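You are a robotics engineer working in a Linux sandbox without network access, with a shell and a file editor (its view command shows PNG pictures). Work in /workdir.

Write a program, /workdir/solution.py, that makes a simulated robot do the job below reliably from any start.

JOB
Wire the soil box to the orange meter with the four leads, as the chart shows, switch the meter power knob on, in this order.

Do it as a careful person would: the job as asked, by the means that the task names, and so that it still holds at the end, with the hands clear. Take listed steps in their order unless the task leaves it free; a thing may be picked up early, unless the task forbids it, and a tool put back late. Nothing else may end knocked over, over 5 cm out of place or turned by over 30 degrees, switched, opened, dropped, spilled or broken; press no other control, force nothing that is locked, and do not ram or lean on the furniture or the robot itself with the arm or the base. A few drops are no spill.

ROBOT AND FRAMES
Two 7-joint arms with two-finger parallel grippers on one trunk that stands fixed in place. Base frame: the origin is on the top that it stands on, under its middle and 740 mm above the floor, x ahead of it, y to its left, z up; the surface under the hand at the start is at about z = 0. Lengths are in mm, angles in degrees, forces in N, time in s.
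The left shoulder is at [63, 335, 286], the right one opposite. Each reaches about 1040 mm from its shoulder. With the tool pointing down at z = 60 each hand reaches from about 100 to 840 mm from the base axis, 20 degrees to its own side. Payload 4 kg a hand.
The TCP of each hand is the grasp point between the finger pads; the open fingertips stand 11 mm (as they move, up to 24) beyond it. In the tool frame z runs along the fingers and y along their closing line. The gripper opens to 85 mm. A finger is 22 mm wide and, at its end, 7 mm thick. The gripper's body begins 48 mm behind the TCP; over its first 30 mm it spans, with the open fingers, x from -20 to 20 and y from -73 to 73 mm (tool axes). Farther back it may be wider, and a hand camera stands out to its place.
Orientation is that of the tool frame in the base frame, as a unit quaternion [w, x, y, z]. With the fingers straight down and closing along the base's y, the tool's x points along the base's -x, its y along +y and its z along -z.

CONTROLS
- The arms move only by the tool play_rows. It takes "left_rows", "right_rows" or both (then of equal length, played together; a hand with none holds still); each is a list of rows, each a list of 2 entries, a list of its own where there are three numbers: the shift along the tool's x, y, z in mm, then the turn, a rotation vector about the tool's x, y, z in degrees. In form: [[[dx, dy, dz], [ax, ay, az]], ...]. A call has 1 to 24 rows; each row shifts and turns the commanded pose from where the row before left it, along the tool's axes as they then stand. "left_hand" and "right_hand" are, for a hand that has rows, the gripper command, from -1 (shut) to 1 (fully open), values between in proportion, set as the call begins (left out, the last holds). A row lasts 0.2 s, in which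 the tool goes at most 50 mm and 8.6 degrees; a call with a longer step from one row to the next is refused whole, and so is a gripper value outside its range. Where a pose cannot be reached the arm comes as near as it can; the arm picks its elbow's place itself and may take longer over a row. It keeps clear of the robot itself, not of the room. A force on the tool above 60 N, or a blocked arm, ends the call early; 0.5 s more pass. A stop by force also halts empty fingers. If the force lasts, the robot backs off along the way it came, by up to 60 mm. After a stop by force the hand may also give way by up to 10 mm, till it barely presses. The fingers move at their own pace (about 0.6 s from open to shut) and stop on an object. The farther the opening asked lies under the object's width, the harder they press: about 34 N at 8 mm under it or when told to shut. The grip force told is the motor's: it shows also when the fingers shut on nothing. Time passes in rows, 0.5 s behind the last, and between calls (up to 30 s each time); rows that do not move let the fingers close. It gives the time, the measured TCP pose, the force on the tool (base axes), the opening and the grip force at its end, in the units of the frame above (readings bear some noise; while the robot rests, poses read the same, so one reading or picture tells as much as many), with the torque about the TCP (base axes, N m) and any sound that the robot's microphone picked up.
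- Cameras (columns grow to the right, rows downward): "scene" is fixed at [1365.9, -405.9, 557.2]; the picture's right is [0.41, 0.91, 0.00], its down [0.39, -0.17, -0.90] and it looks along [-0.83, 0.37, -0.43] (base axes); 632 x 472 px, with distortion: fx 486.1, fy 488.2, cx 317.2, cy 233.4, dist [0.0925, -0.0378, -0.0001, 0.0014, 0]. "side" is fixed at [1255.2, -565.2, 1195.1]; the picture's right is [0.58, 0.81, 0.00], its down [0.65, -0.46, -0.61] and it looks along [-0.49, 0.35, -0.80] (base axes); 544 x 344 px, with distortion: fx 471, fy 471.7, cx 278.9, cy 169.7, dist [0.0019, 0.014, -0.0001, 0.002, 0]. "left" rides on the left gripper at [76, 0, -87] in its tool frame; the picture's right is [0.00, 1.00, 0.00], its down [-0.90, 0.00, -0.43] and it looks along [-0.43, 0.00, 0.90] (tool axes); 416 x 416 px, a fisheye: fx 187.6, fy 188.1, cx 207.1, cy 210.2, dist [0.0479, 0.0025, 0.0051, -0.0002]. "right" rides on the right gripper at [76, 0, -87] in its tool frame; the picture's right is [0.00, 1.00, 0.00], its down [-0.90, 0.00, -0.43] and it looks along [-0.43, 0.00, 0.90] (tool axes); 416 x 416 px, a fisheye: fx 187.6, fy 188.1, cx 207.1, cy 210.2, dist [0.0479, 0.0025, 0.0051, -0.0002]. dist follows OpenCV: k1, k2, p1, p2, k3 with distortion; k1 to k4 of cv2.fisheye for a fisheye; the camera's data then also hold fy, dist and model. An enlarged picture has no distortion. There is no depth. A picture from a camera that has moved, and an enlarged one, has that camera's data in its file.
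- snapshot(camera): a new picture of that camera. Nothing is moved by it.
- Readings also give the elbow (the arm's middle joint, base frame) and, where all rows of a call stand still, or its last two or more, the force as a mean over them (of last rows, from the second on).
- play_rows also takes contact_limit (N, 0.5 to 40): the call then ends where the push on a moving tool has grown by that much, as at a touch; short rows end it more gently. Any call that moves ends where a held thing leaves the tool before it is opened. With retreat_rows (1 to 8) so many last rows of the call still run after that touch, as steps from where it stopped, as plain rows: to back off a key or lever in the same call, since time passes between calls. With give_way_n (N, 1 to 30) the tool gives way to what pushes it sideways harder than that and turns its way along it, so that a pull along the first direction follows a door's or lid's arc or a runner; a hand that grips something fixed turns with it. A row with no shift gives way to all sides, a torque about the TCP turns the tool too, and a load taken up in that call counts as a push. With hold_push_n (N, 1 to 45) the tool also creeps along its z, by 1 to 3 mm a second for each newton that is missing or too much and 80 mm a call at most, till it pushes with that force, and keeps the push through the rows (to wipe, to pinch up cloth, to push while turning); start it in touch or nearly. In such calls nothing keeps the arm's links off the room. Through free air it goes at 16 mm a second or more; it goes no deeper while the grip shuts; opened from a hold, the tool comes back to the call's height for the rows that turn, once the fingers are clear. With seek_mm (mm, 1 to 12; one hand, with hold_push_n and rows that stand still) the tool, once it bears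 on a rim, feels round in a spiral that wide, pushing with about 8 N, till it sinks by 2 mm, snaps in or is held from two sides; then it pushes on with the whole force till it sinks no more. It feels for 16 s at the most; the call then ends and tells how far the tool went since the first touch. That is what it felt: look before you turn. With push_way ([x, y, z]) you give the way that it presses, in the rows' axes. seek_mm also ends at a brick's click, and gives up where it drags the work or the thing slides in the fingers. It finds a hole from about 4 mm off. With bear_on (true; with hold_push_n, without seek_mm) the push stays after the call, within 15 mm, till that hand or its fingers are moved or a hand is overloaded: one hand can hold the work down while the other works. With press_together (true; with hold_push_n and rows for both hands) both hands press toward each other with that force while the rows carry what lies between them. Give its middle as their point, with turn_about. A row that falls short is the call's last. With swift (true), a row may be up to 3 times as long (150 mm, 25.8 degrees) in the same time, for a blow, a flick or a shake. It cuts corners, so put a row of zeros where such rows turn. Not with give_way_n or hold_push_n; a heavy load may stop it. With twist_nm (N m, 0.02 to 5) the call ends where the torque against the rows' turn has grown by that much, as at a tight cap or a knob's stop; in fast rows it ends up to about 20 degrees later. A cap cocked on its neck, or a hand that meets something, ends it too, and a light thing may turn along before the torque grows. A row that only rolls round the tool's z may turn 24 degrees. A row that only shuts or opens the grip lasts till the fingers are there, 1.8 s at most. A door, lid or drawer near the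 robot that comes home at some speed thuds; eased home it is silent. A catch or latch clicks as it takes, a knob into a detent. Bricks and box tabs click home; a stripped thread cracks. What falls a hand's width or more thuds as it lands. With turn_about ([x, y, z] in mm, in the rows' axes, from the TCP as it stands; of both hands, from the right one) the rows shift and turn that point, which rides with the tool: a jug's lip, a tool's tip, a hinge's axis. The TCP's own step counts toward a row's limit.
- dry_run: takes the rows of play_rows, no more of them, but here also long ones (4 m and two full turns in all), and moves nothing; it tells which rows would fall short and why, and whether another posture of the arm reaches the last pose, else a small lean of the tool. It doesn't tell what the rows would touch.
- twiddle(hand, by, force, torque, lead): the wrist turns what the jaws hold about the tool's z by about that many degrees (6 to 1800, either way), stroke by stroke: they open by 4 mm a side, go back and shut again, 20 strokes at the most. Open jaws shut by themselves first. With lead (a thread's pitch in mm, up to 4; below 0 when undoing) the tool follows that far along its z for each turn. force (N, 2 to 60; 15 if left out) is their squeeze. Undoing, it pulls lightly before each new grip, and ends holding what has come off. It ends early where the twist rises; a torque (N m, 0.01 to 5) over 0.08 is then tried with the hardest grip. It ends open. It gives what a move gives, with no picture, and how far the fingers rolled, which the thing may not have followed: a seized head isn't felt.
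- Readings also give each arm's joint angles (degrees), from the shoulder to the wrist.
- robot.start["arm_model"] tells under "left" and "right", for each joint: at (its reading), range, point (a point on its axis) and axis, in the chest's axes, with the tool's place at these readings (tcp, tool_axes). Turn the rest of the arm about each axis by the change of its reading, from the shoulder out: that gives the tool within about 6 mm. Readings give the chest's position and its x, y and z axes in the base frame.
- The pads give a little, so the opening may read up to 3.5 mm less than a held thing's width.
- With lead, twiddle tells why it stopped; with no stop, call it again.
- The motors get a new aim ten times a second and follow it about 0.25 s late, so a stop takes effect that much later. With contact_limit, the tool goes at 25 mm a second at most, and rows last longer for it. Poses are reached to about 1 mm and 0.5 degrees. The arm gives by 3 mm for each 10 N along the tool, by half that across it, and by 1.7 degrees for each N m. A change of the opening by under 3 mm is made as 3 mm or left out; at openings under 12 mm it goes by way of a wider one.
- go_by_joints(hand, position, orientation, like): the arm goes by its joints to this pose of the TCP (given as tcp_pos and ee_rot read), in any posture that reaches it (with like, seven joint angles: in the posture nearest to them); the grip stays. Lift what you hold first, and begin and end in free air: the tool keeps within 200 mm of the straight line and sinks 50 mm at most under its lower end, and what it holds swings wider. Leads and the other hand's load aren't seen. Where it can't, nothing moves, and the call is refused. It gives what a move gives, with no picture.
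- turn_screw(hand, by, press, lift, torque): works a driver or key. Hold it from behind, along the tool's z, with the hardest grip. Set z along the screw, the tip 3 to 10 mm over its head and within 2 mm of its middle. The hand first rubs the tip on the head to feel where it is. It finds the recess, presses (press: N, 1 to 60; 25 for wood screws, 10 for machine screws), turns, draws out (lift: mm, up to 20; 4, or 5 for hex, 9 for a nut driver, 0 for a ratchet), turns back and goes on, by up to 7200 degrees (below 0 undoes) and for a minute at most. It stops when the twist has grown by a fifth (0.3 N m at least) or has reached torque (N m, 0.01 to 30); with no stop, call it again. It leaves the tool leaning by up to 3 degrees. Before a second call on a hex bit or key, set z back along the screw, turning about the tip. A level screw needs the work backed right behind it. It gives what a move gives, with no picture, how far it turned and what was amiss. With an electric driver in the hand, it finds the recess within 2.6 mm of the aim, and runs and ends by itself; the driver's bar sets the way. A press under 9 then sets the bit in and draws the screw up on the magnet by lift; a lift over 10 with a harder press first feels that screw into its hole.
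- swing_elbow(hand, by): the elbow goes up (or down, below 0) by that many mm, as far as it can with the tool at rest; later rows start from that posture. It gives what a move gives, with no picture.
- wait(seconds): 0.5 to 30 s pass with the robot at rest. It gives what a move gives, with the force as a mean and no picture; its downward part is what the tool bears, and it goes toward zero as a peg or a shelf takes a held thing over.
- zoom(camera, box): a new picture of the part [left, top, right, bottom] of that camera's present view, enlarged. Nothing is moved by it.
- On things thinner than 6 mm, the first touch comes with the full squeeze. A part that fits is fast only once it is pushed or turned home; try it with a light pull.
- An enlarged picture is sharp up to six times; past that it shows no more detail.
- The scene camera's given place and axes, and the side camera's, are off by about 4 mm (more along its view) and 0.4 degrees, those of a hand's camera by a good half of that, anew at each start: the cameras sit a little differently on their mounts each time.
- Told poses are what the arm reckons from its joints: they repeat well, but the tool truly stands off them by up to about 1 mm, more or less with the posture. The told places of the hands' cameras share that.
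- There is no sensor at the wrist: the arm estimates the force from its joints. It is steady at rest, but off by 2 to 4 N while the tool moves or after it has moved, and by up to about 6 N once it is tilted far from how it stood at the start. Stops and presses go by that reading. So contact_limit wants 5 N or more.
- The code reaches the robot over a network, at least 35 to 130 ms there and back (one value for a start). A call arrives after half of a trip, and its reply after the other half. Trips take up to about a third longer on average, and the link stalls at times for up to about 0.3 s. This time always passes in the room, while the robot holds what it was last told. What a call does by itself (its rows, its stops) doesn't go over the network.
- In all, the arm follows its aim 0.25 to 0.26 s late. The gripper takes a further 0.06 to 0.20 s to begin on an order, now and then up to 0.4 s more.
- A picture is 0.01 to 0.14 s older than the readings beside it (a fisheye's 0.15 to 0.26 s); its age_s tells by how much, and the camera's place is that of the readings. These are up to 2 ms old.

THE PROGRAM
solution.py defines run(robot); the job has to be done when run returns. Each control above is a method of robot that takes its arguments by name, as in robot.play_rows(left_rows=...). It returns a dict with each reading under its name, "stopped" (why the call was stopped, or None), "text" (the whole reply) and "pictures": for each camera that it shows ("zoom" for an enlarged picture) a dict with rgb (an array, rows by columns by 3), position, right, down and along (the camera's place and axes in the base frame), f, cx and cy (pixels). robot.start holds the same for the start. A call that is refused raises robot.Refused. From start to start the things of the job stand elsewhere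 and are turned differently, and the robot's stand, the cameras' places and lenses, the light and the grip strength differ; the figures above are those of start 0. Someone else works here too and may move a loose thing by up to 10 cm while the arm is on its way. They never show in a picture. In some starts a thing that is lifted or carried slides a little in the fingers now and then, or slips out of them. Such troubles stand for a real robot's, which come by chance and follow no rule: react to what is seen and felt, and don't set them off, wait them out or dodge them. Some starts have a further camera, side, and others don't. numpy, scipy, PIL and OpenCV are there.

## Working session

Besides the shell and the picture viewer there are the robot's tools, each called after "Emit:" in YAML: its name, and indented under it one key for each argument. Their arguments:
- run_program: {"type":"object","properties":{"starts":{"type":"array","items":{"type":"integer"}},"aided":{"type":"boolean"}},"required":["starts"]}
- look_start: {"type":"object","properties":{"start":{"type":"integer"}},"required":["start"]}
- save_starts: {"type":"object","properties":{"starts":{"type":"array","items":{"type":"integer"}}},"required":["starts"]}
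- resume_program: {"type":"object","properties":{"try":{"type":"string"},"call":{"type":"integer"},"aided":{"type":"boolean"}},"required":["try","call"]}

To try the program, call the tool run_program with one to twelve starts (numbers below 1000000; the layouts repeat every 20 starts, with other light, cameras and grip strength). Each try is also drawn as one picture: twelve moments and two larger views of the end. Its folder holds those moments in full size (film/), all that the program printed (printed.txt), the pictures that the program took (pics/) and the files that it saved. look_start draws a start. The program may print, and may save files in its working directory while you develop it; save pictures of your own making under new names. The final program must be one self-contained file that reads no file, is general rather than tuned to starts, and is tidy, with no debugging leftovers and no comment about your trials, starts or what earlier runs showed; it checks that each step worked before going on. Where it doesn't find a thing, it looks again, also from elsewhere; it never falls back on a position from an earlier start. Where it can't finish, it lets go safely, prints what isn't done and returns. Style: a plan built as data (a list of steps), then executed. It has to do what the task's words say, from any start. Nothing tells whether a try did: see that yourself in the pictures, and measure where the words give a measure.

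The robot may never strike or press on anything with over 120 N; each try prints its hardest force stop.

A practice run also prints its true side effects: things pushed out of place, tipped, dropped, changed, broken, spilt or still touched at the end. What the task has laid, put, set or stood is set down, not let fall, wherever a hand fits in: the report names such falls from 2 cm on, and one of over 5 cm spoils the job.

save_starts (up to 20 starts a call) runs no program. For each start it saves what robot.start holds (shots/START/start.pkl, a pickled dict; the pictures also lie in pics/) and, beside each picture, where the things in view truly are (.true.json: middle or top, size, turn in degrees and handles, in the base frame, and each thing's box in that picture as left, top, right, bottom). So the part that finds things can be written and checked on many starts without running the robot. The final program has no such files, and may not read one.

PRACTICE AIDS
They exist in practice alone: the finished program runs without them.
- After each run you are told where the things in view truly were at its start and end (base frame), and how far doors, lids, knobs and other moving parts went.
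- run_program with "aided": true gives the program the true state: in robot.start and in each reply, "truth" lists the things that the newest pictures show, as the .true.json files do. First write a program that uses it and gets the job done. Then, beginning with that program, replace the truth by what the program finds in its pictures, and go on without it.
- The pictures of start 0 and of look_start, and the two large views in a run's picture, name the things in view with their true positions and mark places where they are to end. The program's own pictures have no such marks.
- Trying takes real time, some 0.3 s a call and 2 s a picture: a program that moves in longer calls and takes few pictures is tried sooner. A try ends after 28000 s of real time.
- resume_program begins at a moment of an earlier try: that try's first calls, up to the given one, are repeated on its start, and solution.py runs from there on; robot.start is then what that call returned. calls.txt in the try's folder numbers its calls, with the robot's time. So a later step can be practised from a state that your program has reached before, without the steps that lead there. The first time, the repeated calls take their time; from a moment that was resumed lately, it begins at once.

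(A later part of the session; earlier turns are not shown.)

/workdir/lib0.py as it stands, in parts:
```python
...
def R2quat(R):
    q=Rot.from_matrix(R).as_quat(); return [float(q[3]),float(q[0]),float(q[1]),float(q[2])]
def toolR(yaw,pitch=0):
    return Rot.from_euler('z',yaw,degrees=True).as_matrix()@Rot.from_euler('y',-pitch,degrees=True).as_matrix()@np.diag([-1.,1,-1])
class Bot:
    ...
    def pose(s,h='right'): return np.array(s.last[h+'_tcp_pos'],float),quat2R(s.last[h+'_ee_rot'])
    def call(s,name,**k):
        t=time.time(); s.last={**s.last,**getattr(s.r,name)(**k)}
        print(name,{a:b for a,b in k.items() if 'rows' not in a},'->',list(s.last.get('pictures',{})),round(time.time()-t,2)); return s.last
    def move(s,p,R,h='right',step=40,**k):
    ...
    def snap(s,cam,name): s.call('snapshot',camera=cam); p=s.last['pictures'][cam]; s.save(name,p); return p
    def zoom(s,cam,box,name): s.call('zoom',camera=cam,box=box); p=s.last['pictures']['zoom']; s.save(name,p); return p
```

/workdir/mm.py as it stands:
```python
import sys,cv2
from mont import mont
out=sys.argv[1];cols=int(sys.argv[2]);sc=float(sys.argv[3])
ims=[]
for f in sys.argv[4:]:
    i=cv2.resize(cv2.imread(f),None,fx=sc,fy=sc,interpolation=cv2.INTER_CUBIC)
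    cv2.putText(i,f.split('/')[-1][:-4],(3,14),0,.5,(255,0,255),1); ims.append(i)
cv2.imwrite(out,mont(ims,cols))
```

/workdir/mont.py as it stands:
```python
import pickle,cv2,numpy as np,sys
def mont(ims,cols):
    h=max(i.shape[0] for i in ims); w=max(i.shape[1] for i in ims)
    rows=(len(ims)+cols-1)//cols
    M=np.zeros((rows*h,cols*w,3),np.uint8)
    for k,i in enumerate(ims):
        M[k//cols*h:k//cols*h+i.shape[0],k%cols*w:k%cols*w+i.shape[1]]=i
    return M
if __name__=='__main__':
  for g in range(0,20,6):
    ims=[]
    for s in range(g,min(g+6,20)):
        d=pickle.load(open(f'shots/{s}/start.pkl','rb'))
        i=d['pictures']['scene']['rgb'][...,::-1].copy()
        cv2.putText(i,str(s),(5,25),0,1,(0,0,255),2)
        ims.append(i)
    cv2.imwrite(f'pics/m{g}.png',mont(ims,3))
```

View /workdir/pics/a.png

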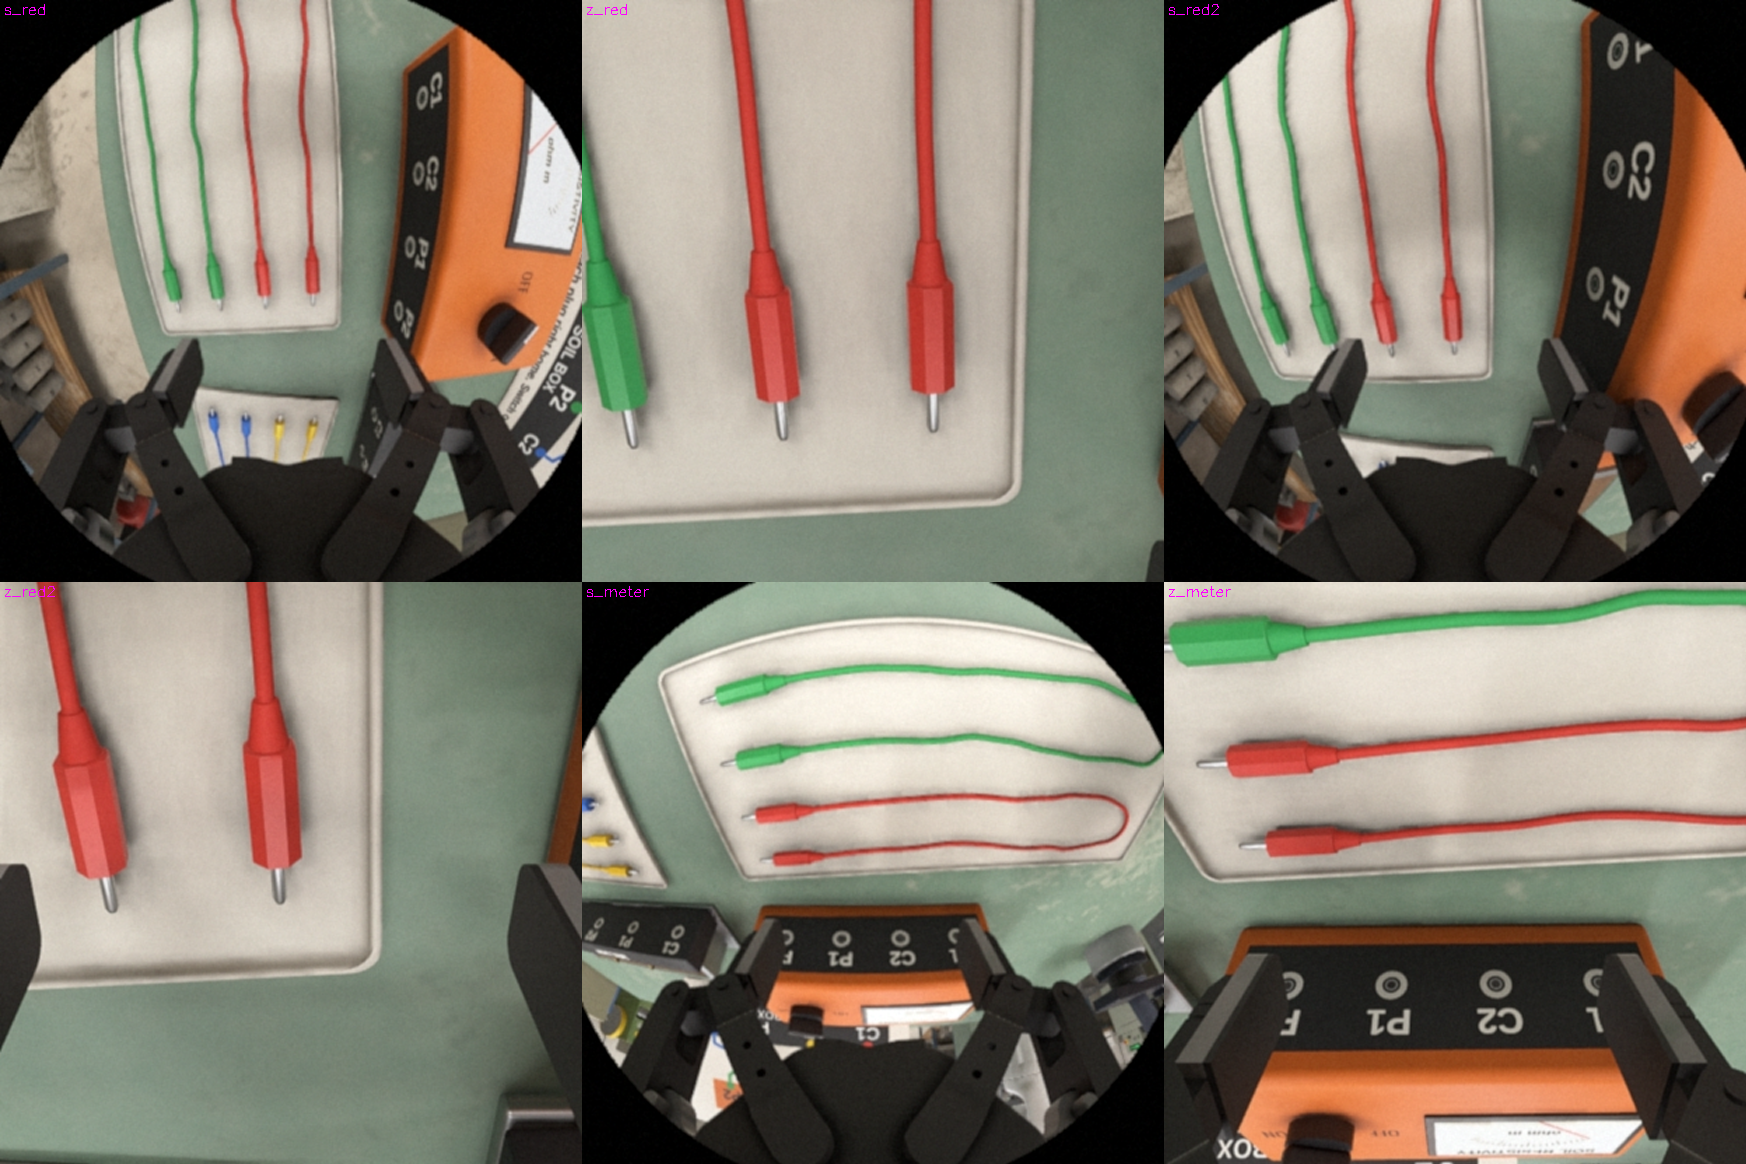

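View /workdir/pics/b.png

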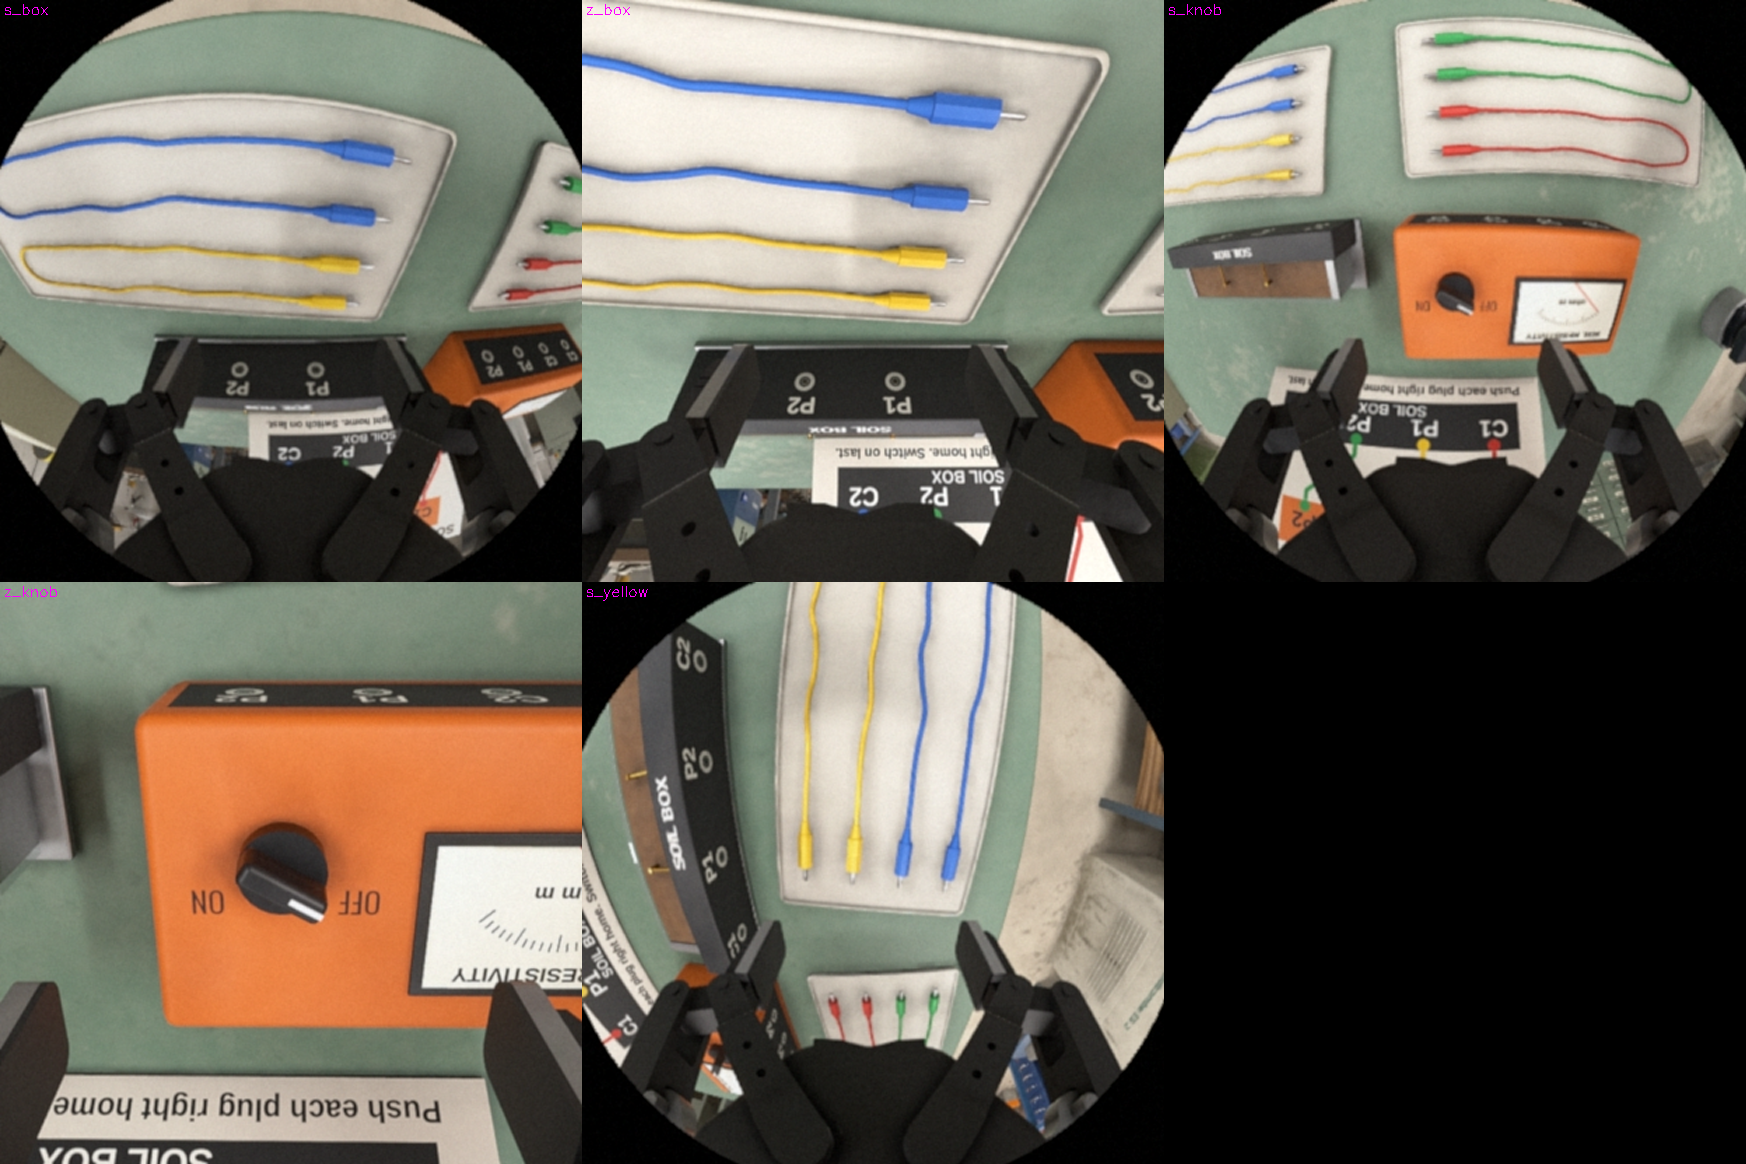

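```bash
cd /workdir; cat > geo.py <<'E'
import numpy as np,pickle,cv2
def load(f): return pickle.load(open(f,'rb'))[0]
def ray(p,uv):
    uv=np.array(uv,float).reshape(-1,2)
    K=np.array([[p['f'],0,p['cx']],[0,p.get('fy',p['f']),p['cy']],[0,0,1]])
    if p.get('model')=='fisheye': n=cv2.fisheye.undistortPoints(uv[None],K,np.array(p['dist']))[0]
    elif p.get('model')=='radial': n=cv2.undistortPoints(uv[:,None],K,np.array(p['dist']))[:,0]
    else: n=(uv-[p['cx'],p['cy']])/p['f']
    d=n[:,:1]*p['right']+n[:,1:]*p['down']+p['along']
    return d/np.linalg.norm(d,axis=1)[:,None]
def onplane(p,uv,ax,val):
    d=ray(p,uv); t=(val-p['position'][ax])/d[:,ax]; return p['position']+t[:,None]*d
def tri(obs):
    A=np.zeros((3,3));b=np.zeros(3)
    for p,uv in obs:
        d=ray(p,uv)[0];M=np.eye(3)-np.outer(d,d);A+=M;b+=M@p['position']
    return np.linalg.solve(A,b)
E
python3 - <<'E'
from geo import *
np.set_printoptions(precision=1,suppress=True)
R='runs/003_start0/'
L=lambda n:load(R+n+'.pkl')
def px(x,y): return [((x%582)+.5)/1.4-.5,((y%582)+.5)/1.4-.5]
zm=L('z_meter');sr=L('s_red');sr2=L('s_red2');sb=L('s_box');zb=L('z_box');sy=L('s_yellow')
print('meter C1',tri([(sr,px(422,98)),(sr2,px(1617,50)),(sb,px(564,345))]))
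print('meter C2',tri([(sr,px(418,174)),(sr2,px(1612,170)),(zm,px(1495,984))]))
print('meter P1',tri([(sr,px(410,246)),(sr2,px(1594,285)),(zm,px(1391,985))]))
print('meter P2',tri([(sr,px(399,311)),(sb,px(488,356))]))
print('box P1',tri([(zb,px(895,381)),(sy,px(721,857))]))
print('box P2',tri([(zb,px(805,381)),(sy,px(705,762))]))
print('box C2',onplane(sy,px(700,661),2,35),'C1',onplane(sy,px(741,932),2,35))
zr=L('z_red')
print(onplane(zr,[px(933,432),px(932,393),px(931,283),px(928,240),px(908,340),px(954,340)],2,9.5))
print(onplane(zm,[px(1197,764),px(1228,761),px(1307,759),px(1338,757)],2,9.5))
zk=L('z_knob');print(onplane(zk,[px(238,872),px(326,912)],2,109))
E
```

```text
meter C1 [ 336.8 -130.3   38. ]
meter C2 [ 387.2 -136.1   45.3]
meter P1 [ 434.6 -136.    45.3]
meter P2 [ 487.3 -131.6   39.8]
box P1 [ 673.8 -128.8   42.6]
box P2 [ 742.3 -127.9   41.8]
box C2 [[ 812.3 -122.7   35. ]] C1 [[ 597.3 -122.9   35. ]]
[[ 498.7 -195.5    9.5]
 [ 487.2 -196.2    9.5]
 [ 457.4 -197.5    9.5]
 [ 446.6 -198.6    9.5]
 [ 472.4 -202.8    9.5]
 [ 472.4 -191.2    9.5]]
[[ 499.6 -230.7    9.5]
 [ 487.8 -231.9    9.5]
 [ 458.9 -232.4    9.5]
 [ 447.5 -233.1    9.5]]
[[483.9 -82.7 109. ]
 [455.4 -68.2 109. ]]
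```

```bash
cd /workdir; cat > kin.py <<'E'
import numpy as np,pickle
from scipy.spatial.transform import Rotation as Rot
from scipy.optimize import least_squares
from lib0 import toolR
st=pickle.load(open('shots/0/start.pkl','rb'))
def fk(q,h='right'):
    m=st['arm_model'][h]; R=np.eye(3);t=np.zeros(3);pts=[]
    for a,p,ax,v in zip(m['at'],m['point'],m['axis'],q):
        p=np.array(p);ax=np.array(ax)/np.linalg.norm(ax)
        pts.append(R@p+t)
        Q=Rot.from_rotvec(ax*np.radians(v-a)).as_matrix()
        t=R@(p-Q@p)+t;R=R@Q
    c=np.array(st['chest position'])
    return R@m['tcp']+t+c,R@np.array(m['tool_axes']).T,np.array(pts)+c
def ik(p,R,q0,ey=None,h='right'):
    def f(q):
        a,B,P=fk(q,h)
        r=[*(a-p),*(300*Rot.from_matrix(R.T@B).as_rotvec())]
        if ey is not None:
            S=P[1];W=P[5];u=(W-S)/np.linalg.norm(W-S);e=P[3]-S;e-=u*(u@e)
            up=np.array([0,0,1.])-u*u[2];up/=np.linalg.norm(up);l=np.cross(up,u)
            r.append(3*(np.degrees(np.arctan2(e@l,e@up))-ey))
        return np.r_[r,1e-3*(q-q0)]
    s=least_squares(f,np.array(q0,float));return s.x,np.abs(s.fun[:7]).max(),fk(s.x,h)[2][3]
if __name__=='__main__':
    np.set_printoptions(precision=0,suppress=True)
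    print(fk([-113.8, -57.2, -75.4, 109.5, -54.6, 90.9, -42.0])[0])
    for ey in (15,25,35,45):
        print('swing',ey)
        for p,y in [((470,-195,30),0),((477,-315,30),-10),((470,-240,150),45),((338,-150,60),90),((480,-150,60),90),((820,-150,60),90),((660,-186,30),180),((655,-306,30),190),((470,-78,115),90)]:
            q,e,el=ik(np.array(p),toolR(y,10),[-10,40,50,100,-40,60,-150+y],ey)
            print('  ',p,y,q,round(e,1),el)
E
python3 kin.py
```

```text
[ 410. -230.  200.]
swing 15
   (470, -195, 30) 0 [  39.   39.   26.  120.  -41.   19. -161.] 0.0 [ 271. -168.  612.]
   (477, -315, 30) -10 [  22.   38.   26.  123.  -48.   18. -147.] 0.0 [ 303. -236.  617.]
   (470, -240, 150) 45 [  35.   24.   37.  115.  -32.   43. -114.] 0.0 [ 206. -235.  669.]
   (338, -150, 60) 90 [ 48.  30.  32. 133. -57.  30. -58.] 0.0 [ 207. -176.  649.]
   (480, -150, 60) 90 [ 34.  39.  25. 108. -40.  41. -72.] 0.0 [ 286. -188.  611.]
   (820, -150, 60) 90 [  11.   83.  108.    1. -118.   91. -101.] 19.2 [ 473. -264.  329.]
   (660, -186, 30) 180 [ 19.  66.  18.  49. -18.  77.  -4.] 0.0 [ 426. -212.  458.]
   (655, -306, 30) 190 [ 10.  63.  18.  57. -15.  73.  16.] 0.0 [ 429. -269.  478.]
   (470, -78, 115) 90 [ 44.  35.  27. 102. -34.  48. -88.] 0.0 [ 239. -167.  630.]
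swing 25
   (470, -195, 30) 0 [  48.   42.   40.  120.  -58.   26. -145.] 0.0 [ 255. -121.  595.]
   (477, -315, 30) -10 [  32.   41.   41.  123.  -64.   26. -133.] 0.0 [ 302. -186.  599.]
   (470, -240, 150) 45 [  47.   28.   54.  115.  -42.   48. -103.] 0.0 [ 206. -186.  653.]
   (338, -150, 60) 90 [ 59.  34.  48. 133. -64.  39. -50.] 0.0 [ 190. -128.  631.]
   (480, -150, 60) 90 [ 43.  42.  39. 108. -51.  48. -63.] 0.0 [ 275. -142.  595.]
   (820, -150, 60) 90 [  11.   83.  108.    1. -118.   91. -101.] 19.2 [ 473. -264.  329.]
   (660, -186, 30) 180 [ 22.  67.  29.  49. -28.  79.   1.] 0.0 [ 421. -188.  449.]
   (655, -306, 30) 190 [ 14.  64.  29.  57. -25.  75.  21.] 0.0 [ 429. -241.  468.]
   (470, -78, 115) 90 [ 53.  38.  42. 102. -44.  53. -79.] 0.0 [ 223. -125.  615.]
swing 35
   (470, -195, 30) 0 [  56.   47.   52.  120.  -68.   35. -137.] 0.0 [242. -77. 569.]
   (477, -315, 30) -10 [  40.   46.   53.  123.  -72.   35. -126.] 0.0 [ 302. -140.  573.]
   (470, -240, 150) 45 [ 54.  34.  67. 115. -50.  55. -95.] 0.0 [ 210. -140.  630.]
   (338, -150, 60) 90 [ 67.  40.  61. 133. -69.  48. -44.] 0.0 [176. -81. 605.]
   (480, -150, 60) 90 [ 50.  47.  52. 108. -59.  55. -56.] 0.0 [267. -99. 571.]
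   (820, -150, 60) 90 [  11.   83.  108.    1. -118.   91. -101.] 19.2 [ 473. -264.  329.]
   (660, -186, 30) 180 [ 26.  68.  39.  50. -37.  82.   5.] 0.0 [ 417. -166.  437.]
   (655, -306, 30) 190 [ 18.  66.  40.  57. -34.  77.  26.] 0.0 [ 428. -216.  454.]
   (470, -78, 115) 90 [ 60.  43.  55. 102. -52.  60. -73.] 0.0 [211. -84. 592.]
swing 45
   (470, -195, 30) 0 [  61.   53.   62.  121.  -74.   44. -132.] 0.0 [232. -38. 535.]
   (477, -315, 30) -10 [  45.   52.   63.  124.  -77.   45. -122.] 0.0 [304. -98. 539.]
   (470, -240, 150) 45 [ 58.  41.  78. 115. -57.  63. -89.] 0.0 [218. -99. 600.]
   (338, -150, 60) 90 [ 72.  46.  71. 133. -72.  57. -40.] 0.0 [167. -40. 571.]
   (480, -150, 60) 90 [ 55.  52.  62. 108. -66.  63. -51.] 0.0 [261. -61. 539.]
   (820, -150, 60) 90 [  11.   83.  108.    1. -118.   91. -101.] 19.2 [ 473. -264.  329.]
   (660, -186, 30) 180 [ 29.  71.  49.  50. -46.  85.   8.] 0.0 [ 414. -146.  420.]
   (655, -306, 30) 190 [ 22.  69.  50.  57. -43.  81.  30.] 0.0 [ 429. -193.  435.]
   (470, -78, 115) 90 [ 65.  48.  66. 103. -59.  67. -67.] 0.0 [203. -47. 563.]
```

```bash
cd /workdir; cat lib0.py > solution.py; cat >> solution.py <<'E'
Z=[[0,0,0],[0,0,0]]
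def grip(w): return max(-1,min(1,2*w/85-1))
def tr(b,name='plug'):
    for t in b.last.get('truth',[]):
        if name in t['name'] or t['name'] in('resistivity meter','soil box'): print('      T',t['name'],t['centre'],t.get('yaw'),t.get('tilt'),t.get('foot_top_z'))
def run(robot):
    b=Bot(robot)
    print(type(robot.start['truth']))
    b.call('go_by_joints',hand='right',position=[470,-240,200],orientation=R2quat(toolR(45,0)),like=[50,28,57,110,-42,50,-103]); print(b.last['right_joint angles'],b.last['right_elbow'])
    yaw=3; R=toolR(yaw,8); a=np.array([np.cos(np.radians(yaw)),np.sin(np.radians(yaw)),0])
    c=np.array([471,-195,9.5]); g=c-2*a
    b.move(g-R[:,2]*70,R,right_hand=grip(30)); print(b.last['right_width'])
    b.move(g-R[:,2]*30,R)
    b.zoom('right',[150,190,270,310],'z_pre')
    b.move(g-R[:,2]*12,R,step=2,contact_limit=6); print(b.last['text'])
    p,_=b.pose()
    b.move(p+[0,0,2.5],R)
    b.call('play_rows',right_rows=[Z],right_hand=-1); print(b.last['text'])
    b.zoom('right',[160,200,256,296],'z_grip')
    p,_=b.pose(); off=R.T@(c-p); print('off',off)
    b.move(p+[0,0,60],R,step=15)
    b.zoom('right',[160,200,256,296],'z_lift')
    b.snap('scene','s_lift'); tr(b,'red')
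    R=toolR(90,8); S=np.array([338,-131,40.])
    b.move(S+[0,-26-25,40]-R@off,R,step=15)
    b.move(S+[0,-26-5,0]-R@off,R,step=15)
    b.zoom('right',[160,200,256,296],'z_front')
    b.snap('scene','s_front'); tr(b,'red')
    b.zoom('scene',[190,200,300,282],'zs_front')
    b.move(S+[0,-26+16,0]-R@off,R,step=2,contact_limit=8); print(b.last['text'])
    b.zoom('right',[160,200,256,296],'z_touch')
    b.snap('scene','s_touch'); tr(b,'red')
    way=(R.T@[0,1,0]).tolist()
    b.call('play_rows',right_rows=[Z]*3,hold_push_n=20,seek_mm=4,push_way=way); print(b.last['text'])
    b.zoom('right',[160,200,256,296],'z_seek')
    b.snap('scene','s_seek'); tr(b,'red')
    b.call('play_rows',right_rows=[Z]*2,right_hand=grip(26)); print(b.last['text'])
    p,_=b.pose()
    b.move(p+[0,0,60],R)
    b.zoom('right',[150,150,270,270],'z_end')
    b.snap('scene','s_end'); tr(b,'red')
E
```

```text
(no output)
```

Emit:
run_program:
  starts: [0]
  aided: true

```text
start 0: the program ran to its end; ended at 37 s after 26 calls; force stops 0; side effects: none; picture: runs/004_start0/film.png
truly, at the start (base frame, mm): red lead middle [310.0, -225.0, 6.0]; red plug middle [473.0, -235.0, 10.0], turned -86.0 degrees; red plug middle [471.0, -195.0, 10.0], turned -87.0 degrees; yellow lead middle [826.0, -221.0, 6.0]; yellow plug middle [662.0, -226.0, 10.0], turned 85.0 degrees; yellow plug middle [666.0, -186.0, 10.0], turned 85.0 degrees; green lead middle [314.0, -305.0, 6.0]; green plug middle [478.0, -315.0, 10.0], turned -86.0 degrees; green plug middle [476.0, -275.0, 10.0], turned -87.0 degrees; blue lead middle [819.0, -300.0, 6.0]; blue plug middle [655.0, -306.0, 10.0], turned 85.0 degrees; blue plug middle [658.0, -266.0, 10.0], turned 85.0 degrees; meter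 power knob middle [470.0, -78.0, 97.0], turned to 0.0 degrees (shut 0.0, open 120.0); resistivity meter middle [410.0, -65.0, 44.0], turned 0.0 degrees; wiring chart middle [559.0, 196.0, 133.0], turned 0.0 degrees; left lead tray middle [342.0, -263.0, 4.0], turned 3.0 degrees
truly, at the end (base frame, mm): red lead middle [280.0, -246.0, 13.0]; red plug middle [451.0, -236.0, 10.0], turned -86.0 degrees; red plug middle [332.0, -139.0, 40.0], turned -1.0 degrees; yellow lead middle [826.0, -221.0, 6.0]; yellow plug middle [662.0, -226.0, 10.0], turned 85.0 degrees; yellow plug middle [666.0, -186.0, 10.0], turned 85.0 degrees; green lead middle [315.0, -305.0, 6.0]; green plug middle [478.0, -315.0, 10.0], turned -86.0 degrees; green plug middle [476.0, -275.0, 10.0], turned -87.0 degrees; blue lead middle [819.0, -300.0, 6.0]; blue plug middle [655.0, -306.0, 10.0], turned 85.0 degrees; blue plug middle [658.0, -266.0, 10.0], turned 85.0 degrees; meter power knob middle [468.0, -77.0, 97.0], turned to 0.0 degrees (shut 0.0, open 120.0); resistivity meter middle [409.0, -62.0, 44.0], turned -2.0 degrees; left lead tray middle [342.0, -263.0, 4.0], turned 3.0 degrees; wiring chart middle [559.0, 196.0, 133.0], turned 0.0 degrees
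truly, parts that move: meter power knob turns from 0 (shut) to 120 (open) degrees: 0 at the start, 0 to 0 on the way, 0 at the end
, 697.0]
right_tcp_pos: [331.7, -140.7, 62.0]
right_ee_rot: [0.008, -0.704, 0.71, 0.012]
right_ft_force: [0.5, 1.4, -1.7]
right_mean force: [0.43, -11.3, -0.02]
right_wrist_torque: [0.46, 0.02, 0.11]
right_width: 12.1
right_gripper_force: 33.1
right_joint angles: [62.2, 32.0, 39.4, 128.6, -42.4, 32.4, -80.5]
right_elbow: [171.0, -133.0, 640.9]
right joints allow a turn about the tool's z of: [120.0, -360.0]
the right tool went since the first touch: [-5.6, 20.3, 1.0]
chest position: [-0.1, 0.1, 285.9]
chest axes: [[1.0, 0.0001, 0.0], [-0.0001, 1.0, 0.0], [0.0, 0.0, 1.0]]
heard: snap
stopped in row 3 (right hand): it sank and bears again, or is held from two sides; the commanded pose is now the measured one
zoom {'camera': 'right', 'box': [160, 200, 256, 296]} -> ['zoom'] 0.76
snapshot {'camera': 'scene'} -> ['scene'] 0.68
      T red lead [280.0, -246.0, 13.0] None None None
      T red plug [451.0, -236.0, 10.0] -86.0 90 [4.0, 16.0]
      T red plug [332.0, -139.0, 41.0] -1.0 88 [33.0, 48.0]
      T resistivity meter [409.0, -62.0, 44.0] -2.0 0 [0.0, 87.0]
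play_rows {'right_hand': -0.388235294117647} -> [] 1.97
clock: 36.1
left_tcp_pos: [368.1, 77.0, 378.7]
left_ee_rot: [0.0, 0.0, 1.0, 0.0]
left_ft_force: [-0.1, -0.6, -0.1]
left_mean force: [-0.17, -0.49, -0.1]
left_wrist_torque: [0.07, -0.03, 0.01]
left_width: 85.2
left_gripper_force: 0.0
left_joint angles: [27.8, 12.4, -14.9, 79.7, 3.1, 88.4, 137.5]
left_elbow: [140.9, 293.9, 697.0]
right_tcp_pos: [331.9, -142.0, 62.0]
right_ee_rot: [0.008, -0.704, 0.71, 0.012]
right_ft_force: [2.1, -0.4, -0.9]
right_mean force: [1.64, -0.05, -1.04]
right_wrist_torque: [0.22, 0.28, 0.09]
right_width: 25.7
right_gripper_force: 0.2
right_joint angles: [62.0, 32.0, 39.3, 128.7, -42.4, 32.3, -80.2]
right_elbow: [172.1, -134.0, 640.8]
right joints allow a turn about the tool's z of: [120.0, -360.0]
chest position: [-0.1, 0.1, 285.9]
chest axes: [[1.0, 0.0, 0.0], [0.0, 1.0, 0.0], [0.0, 0.0, 1.0]]
play_rows {} -> [] 0.8
   want [ 331.9 -142.   122. ] got [ 332.2 -141.6  122.4] rot err [ 0.08  0.13 -0.01] j [62.3, 21.1, 43.9, 128.5, -36.3, 38.8, -81.6] F [0.1, 0.6, -2.0] None
zoom {'camera': 'right', 'box': [150, 150, 270, 270]} -> ['zoom'] 0.43
snapshot {'camera': 'scene'} -> ['scene'] 0.53
      T red lead [280.0, -246.0, 13.0] None None None
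      T red plug [451.0, -236.0, 10.0] -86.0 90 [4.0, 16.0]
      T red plug [332.0, -139.0, 40.0] -1.0 89 [33.0, 47.0]
      T resistivity meter [409.0, -62.0, 44.0] -2.0 0 [0.0, 87.0]
```

```bash
cd /workdir; R=runs/004_start0; grep -v "^left\|^chest\|elbow\|joints allow" $R/printed.txt | head -90 | cut -c1-220;  python3 mm.py pics/a.png 4 1.1 $R/z_pre.png $R/z_grip.png $R/z_lift.png $R/z_front.png $R/z_touch.png $R/z_seek.png $R/z_end.png; python3 mm.py pics/b.png 2 1 $R/s_lift.png $R/s_front.png $R/zs_front.png $R/s_end.png
```

```text
<class 'list'>
go_by_joints {'hand': 'right', 'position': [470, -240, 200], 'orientation': [0.0, -0.3826834323650898, 0.9238795325112867, 0.0], 'like': [50, 28, 57, 110, -42, 50, -103]} -> [] 9.14
[53.4, 31.0, 62.1, 102.2, -30.3, 65.5, -116.4] [198.9, -157.0, 644.0]
play_rows {'right_hand': -0.2941176470588235} -> [] 1.38
   want [ 459.2739751  -195.61453493   78.81876481] got [ 459.6 -196.3   77.9] rot err [ 0.23 -0.03  0.34] j [60.8, 43.0, 61.0, 118.8, -57.2, 43.4, -142.5] F [1.5, 0.4, -1.1] None
29.9
play_rows {} -> [] 0.53
   want [ 464.83326986 -195.32318463   39.20804206] got [ 464.4 -195.6   39.5] rot err [ 0.18  0.09 -0.46] j [56.6, 46.8, 54.9, 119.3, -64.1, 39.4, -136.7] F [-0.5, 0.8, -0.1] None
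zoom {'camera': 'right', 'box': [150, 190, 270, 310]} -> ['zoom'] 0.5
play_rows {'contact_limit': 6} -> [] 3.19
   want [ 467.3349525  -195.192077     21.38321682] got [ 465.6 -195.5   29. ] rot err [-0.05  0.08 -0.33] j [55.3, 47.9, 53.2, 119.3, -66.2, 38.5, -134.9] F [0.5, -0.4, 0.4] stopped in row 9 (right hand): the force on t
clock: 19.1
right_tcp_pos: [465.6, -195.5, 29.0]
right_ee_rot: [0.069, -0.029, 0.997, 0.002]
right_ft_force: [0.5, -0.4, 0.4]
right_wrist_torque: [0.02, -0.07, 0.13]
right_width: 29.6
right_gripper_force: 0.0
right_joint angles: [55.3, 47.9, 53.2, 119.3, -66.2, 38.5, -134.9]
stopped in row 9 (right hand): the force on the tool changed by as much as was asked; the commanded pose now lies on the row's line, as far along as the tool got
play_rows {} -> [] 1.01
   want [ 465.6 -195.5   31.5] got [ 465.6 -195.3   30.8] rot err [-0.01  0.08  0.13] j [55.6, 47.7, 53.6, 119.2, -65.8, 38.7, -135.8] F [0.7, 0.4, -0.7] None
play_rows {'right_hand': -1} -> [] 1.71
clock: 20.9
right_tcp_pos: [465.6, -195.3, 30.8]
right_ee_rot: [0.072, -0.025, 0.997, 0.0]
right_ft_force: [0.6, -0.3, -1.5]
right_mean force: [0.62, -0.22, -1.47]
right_wrist_torque: [-0.01, -0.23, 0.13]
right_width: 12.1
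right_gripper_force: 34.0
right_joint angles: [55.9, 47.6, 53.6, 119.6, -66.3, 38.0, -135.5]
zoom {'camera': 'right', 'box': [160, 200, 256, 296]} -> ['zoom'] 0.44
off [-2.39128002e+00  1.69746967e-02  2.18453998e+01]
play_rows {} -> [] 3.1
   want [ 465.6 -195.3   90.8] got [ 465.7 -195.5   91.6] rot err [-0.12  0.08  0.25] j [60.9, 41.8, 62.0, 117.0, -54.3, 45.4, -144.8] F [1.0, 0.7, -2.4] None
zoom {'camera': 'right', 'box': [160, 200, 256, 296]} -> ['zoom'] 0.51
snapshot {'camera': 'scene'} -> ['scene'] 0.65
      T red lead [313.0, -223.0, 21.0] None None None
      T red plug [474.0, -235.0, 10.0] -86.0 90 [4.0, 16.0]
      T red plug [472.0, -195.0, 71.0] -87.0 89 [65.0, 77.0]
      T resistivity meter [410.0, -65.0, 44.0] 0.0 0 [0.0, 87.0]
      T soil box [710.0, -86.0, 35.0] 0.0 0 [0.0, 70.0]
play_rows {} -> [] 7.19
   want [ 338.0169747  -187.40830027  101.3       ] got [ 338.8 -188.   101. ] rot err [ 0.24 -0.19 -0.1 ] j [49.0, 22.1, 38.0, 132.4, -40.3, 34.3, -68.6] F [1.0, 0.1, -1.8] None
play_rows {} -> [] 3.2
   want [ 338.0169747  -167.40830027   61.3       ] got [ 337.7 -166.8   61. ] rot err [-0.01  0.05 -0.08] j [47.3, 29.2, 32.0, 133.0, -51.9, 29.0, -61.5] F [0.6, -0.5, 0.2] None
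zoom {'camera': 'right', 'box': [160, 200, 256, 296]} -> ['zoom'] 0.57
snapshot {'camera': 'scene'} -> ['scene'] 0.67
      T red lead [280.0, -251.0, 13.0] None None None
      T red plug [451.0, -236.0, 10.0] -86.0 90 [4.0, 16.0]
      T red plug [338.0, -162.0, 40.0] 0.0 89 [34.0, 47.0]
      T resistivity meter [410.0, -65.0, 44.0] 0.0 0 [0.0, 87.0]
zoom {'camera': 'scene', 'box': [190, 200, 300, 282]} -> ['zoom'] 0.63
play_rows {'contact_limit': 8} -> [] 3.95
   want [ 338.0169747  -146.40830027   61.3       ] got [ 336.9 -161.2   60.7] rot err [-0.09  0.13 -0.08] j [48.4, 29.4, 32.0, 132.7, -51.7, 29.1, -62.7] F [0.5, -1.9, -1.7] stopped in row 6 (right hand): the force on t
clock: 28.5
right_tcp_pos: [336.9, -161.2, 60.7]
right_ee_rot: [-0.048, 0.706, -0.705, -0.049]
right_ft_force: [0.5, -1.9, -1.7]
right_wrist_torque: [0.35, -0.03, -0.1]
right_width: 12.1
right_gripper_force: 34.2
right_joint angles: [48.4, 29.4, 32.0, 132.7, -51.7, 29.1, -62.7]
stopped in row 6 (right hand): the force on the tool changed by as much as was asked; the commanded pose now lies on the row's line, as far along as the tool got
zoom {'camera': 'right', 'box': [160, 200, 256, 296]} -> ['zoom'] 0.46
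snapshot {'camera': 'scene'} -> ['scene'] 0.57
      T red lead [280.0, -250.0, 13.0] None None None
      T red plug [451.0, -236.0, 10.0] -86.0 90 [4.0, 16.0]
      T red plug [337.0, -156.0, 40.0] 0.0 89 [34.0, 47.0]
      T resistivity meter [410.0, -65.0, 44.0] 0.0 0 [0.0, 87.0]
play_rows {'hold_push_n': 20, 'seek_mm': 4, 'push_way': [-0.9902680687415703, 2.2204460492503128e-16, 0.13917310096006544]} -> [] 17.68
clock: 34.8
right_tcp_pos: [331.7, -140.7, 62.0]
right_ee_rot: [0.008, -0.704, 0.71, 0.012]
right_ft_force: [0.5, 1.4, -1.7]
right_mean force: [0.43, -11.3, -0.02]
right_wrist_torque: [0.46, 0.02, 0.11]
right_width: 12.1
right_gripper_force: 33.1
right_joint angles: [62.2, 32.0, 39.4, 128.6, -42.4, 32.4, -80.5]
the right tool went since the first touch: [-5.6, 20.3, 1.0]
heard: snap
stopped in row 3 (right hand): it sank and bears again, or is held from two sides; the commanded pose is now the measured one
zoom {'camera': 'right', 'box': [160, 200, 256, 296]} -> ['zoom'] 0.76
snapshot {'camera': 'scene'} -> ['scene'] 0.68
      T red lead [280.0, -246.0, 13.0] None None None
      T red plug [451.0, -236.0, 10.0] -86.0 90 [4.0, 16.0]
      T red plug [332.0, -139.0, 41.0] -1.0 88 [33.0, 48.0]
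      T resistivity meter [409.0, -62.0, 44.0] -2.0 0 [0.0, 87.0]
```

View /workdir/pics/a.png

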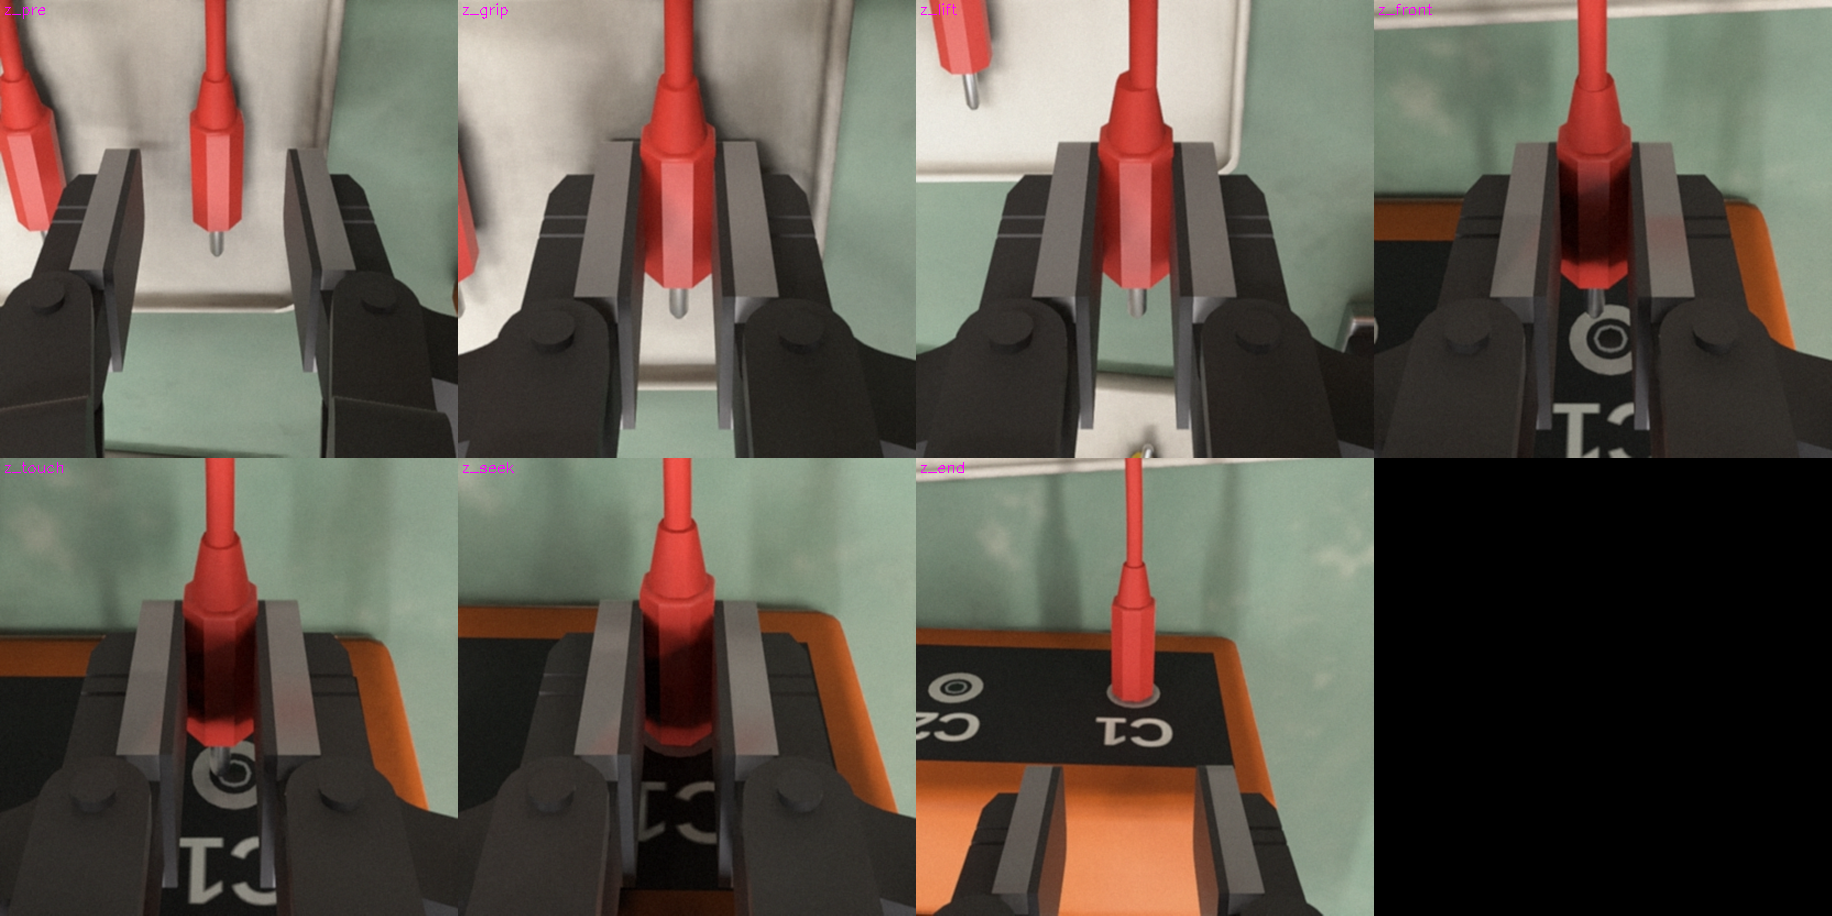

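View /workdir/pics/b.png

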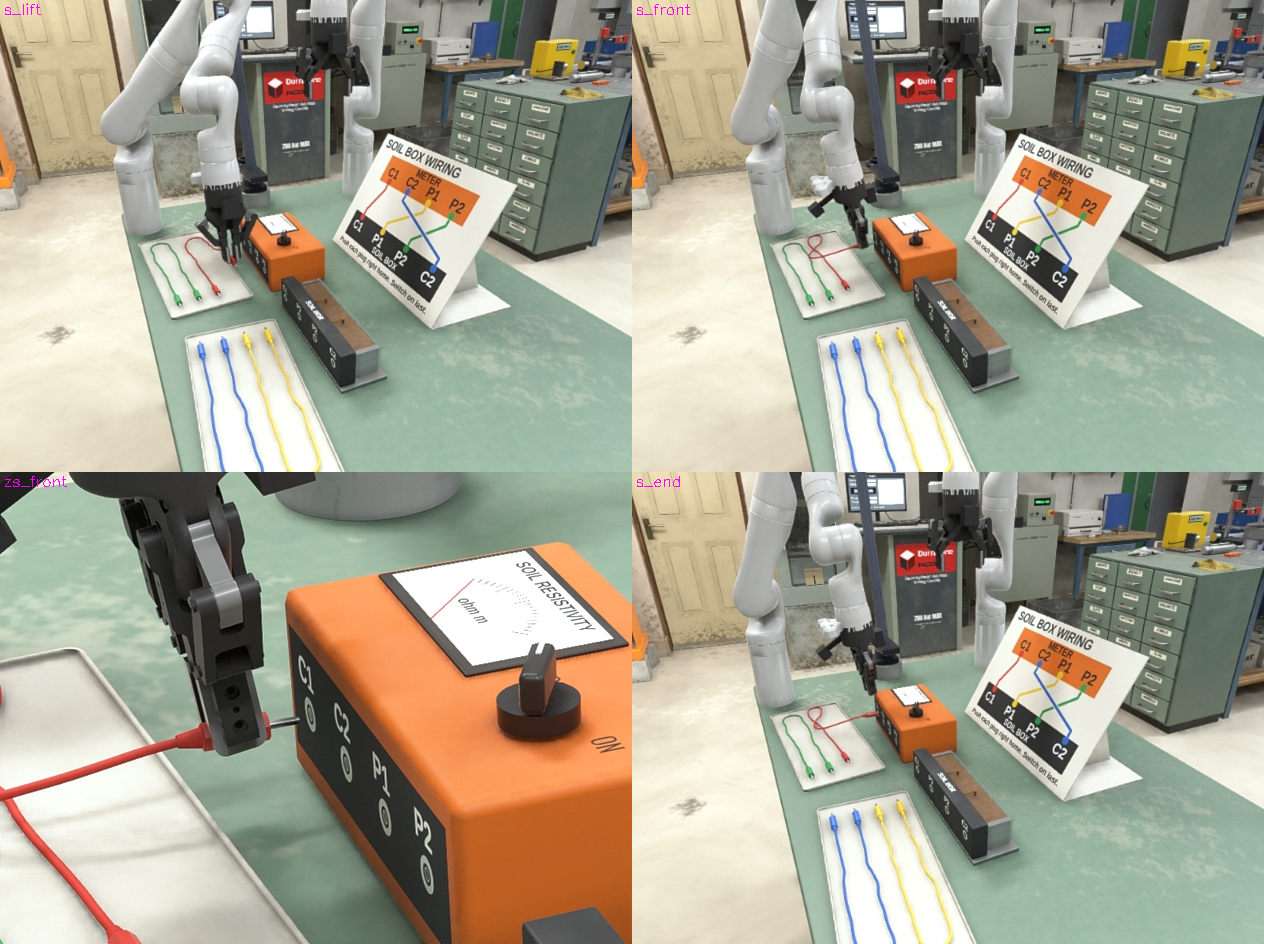

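```bash
cd /workdir; cat lib0.py > solution.py; cat >> solution.py <<'E'
Z=[[0,0,0],[0,0,0]]
def grip(w): return max(-1,min(1,2*w/85-1))
def rollR(R,ax,deg): return Rot.from_rotvec(np.array(ax)*np.radians(deg)).as_matrix()@R
def run(robot):
    b=Bot(robot)
    b.call('go_by_joints',hand='right',position=[470,-240,200],orientation=R2quat(toolR(90,0)),like=[45,28,50,110,-42,50,-60])
    for x,y,roll in [(335,-131,0),(810,-126,-15),(700,-126,-5)]:
        R=rollR(toolR(90,15),[0,1,0],roll)
        tip=np.array([x,y-11,35.]); 
        b.move(tip+[0,-40,60]-R[:,2]*24,R,right_hand=-1)
        b.move(tip+[0,-3,0]-R[:,2]*24,R)
        b.call('play_rows',right_rows=[Z]*2); f0=np.array(b.last['right_mean force'])
        for i in range(8):
            b.r.play_rows(right_rows=[[(R.T@[0,1.5,0]).tolist(),[0,0,0]]])
            b.last={**b.last,**b.r.play_rows(right_rows=[Z]*2)}
            print('P',x,b.last['right_tcp_pos'],(np.array(b.last['right_mean force'])-f0).round(1))
        b.move(tip+[0,-40,60]-R[:,2]*24,R)
    b.move([560,-200,250],toolR(90,0),right_hand=1)
    b.snap('right','s')
E
```

```text
(no output)
```

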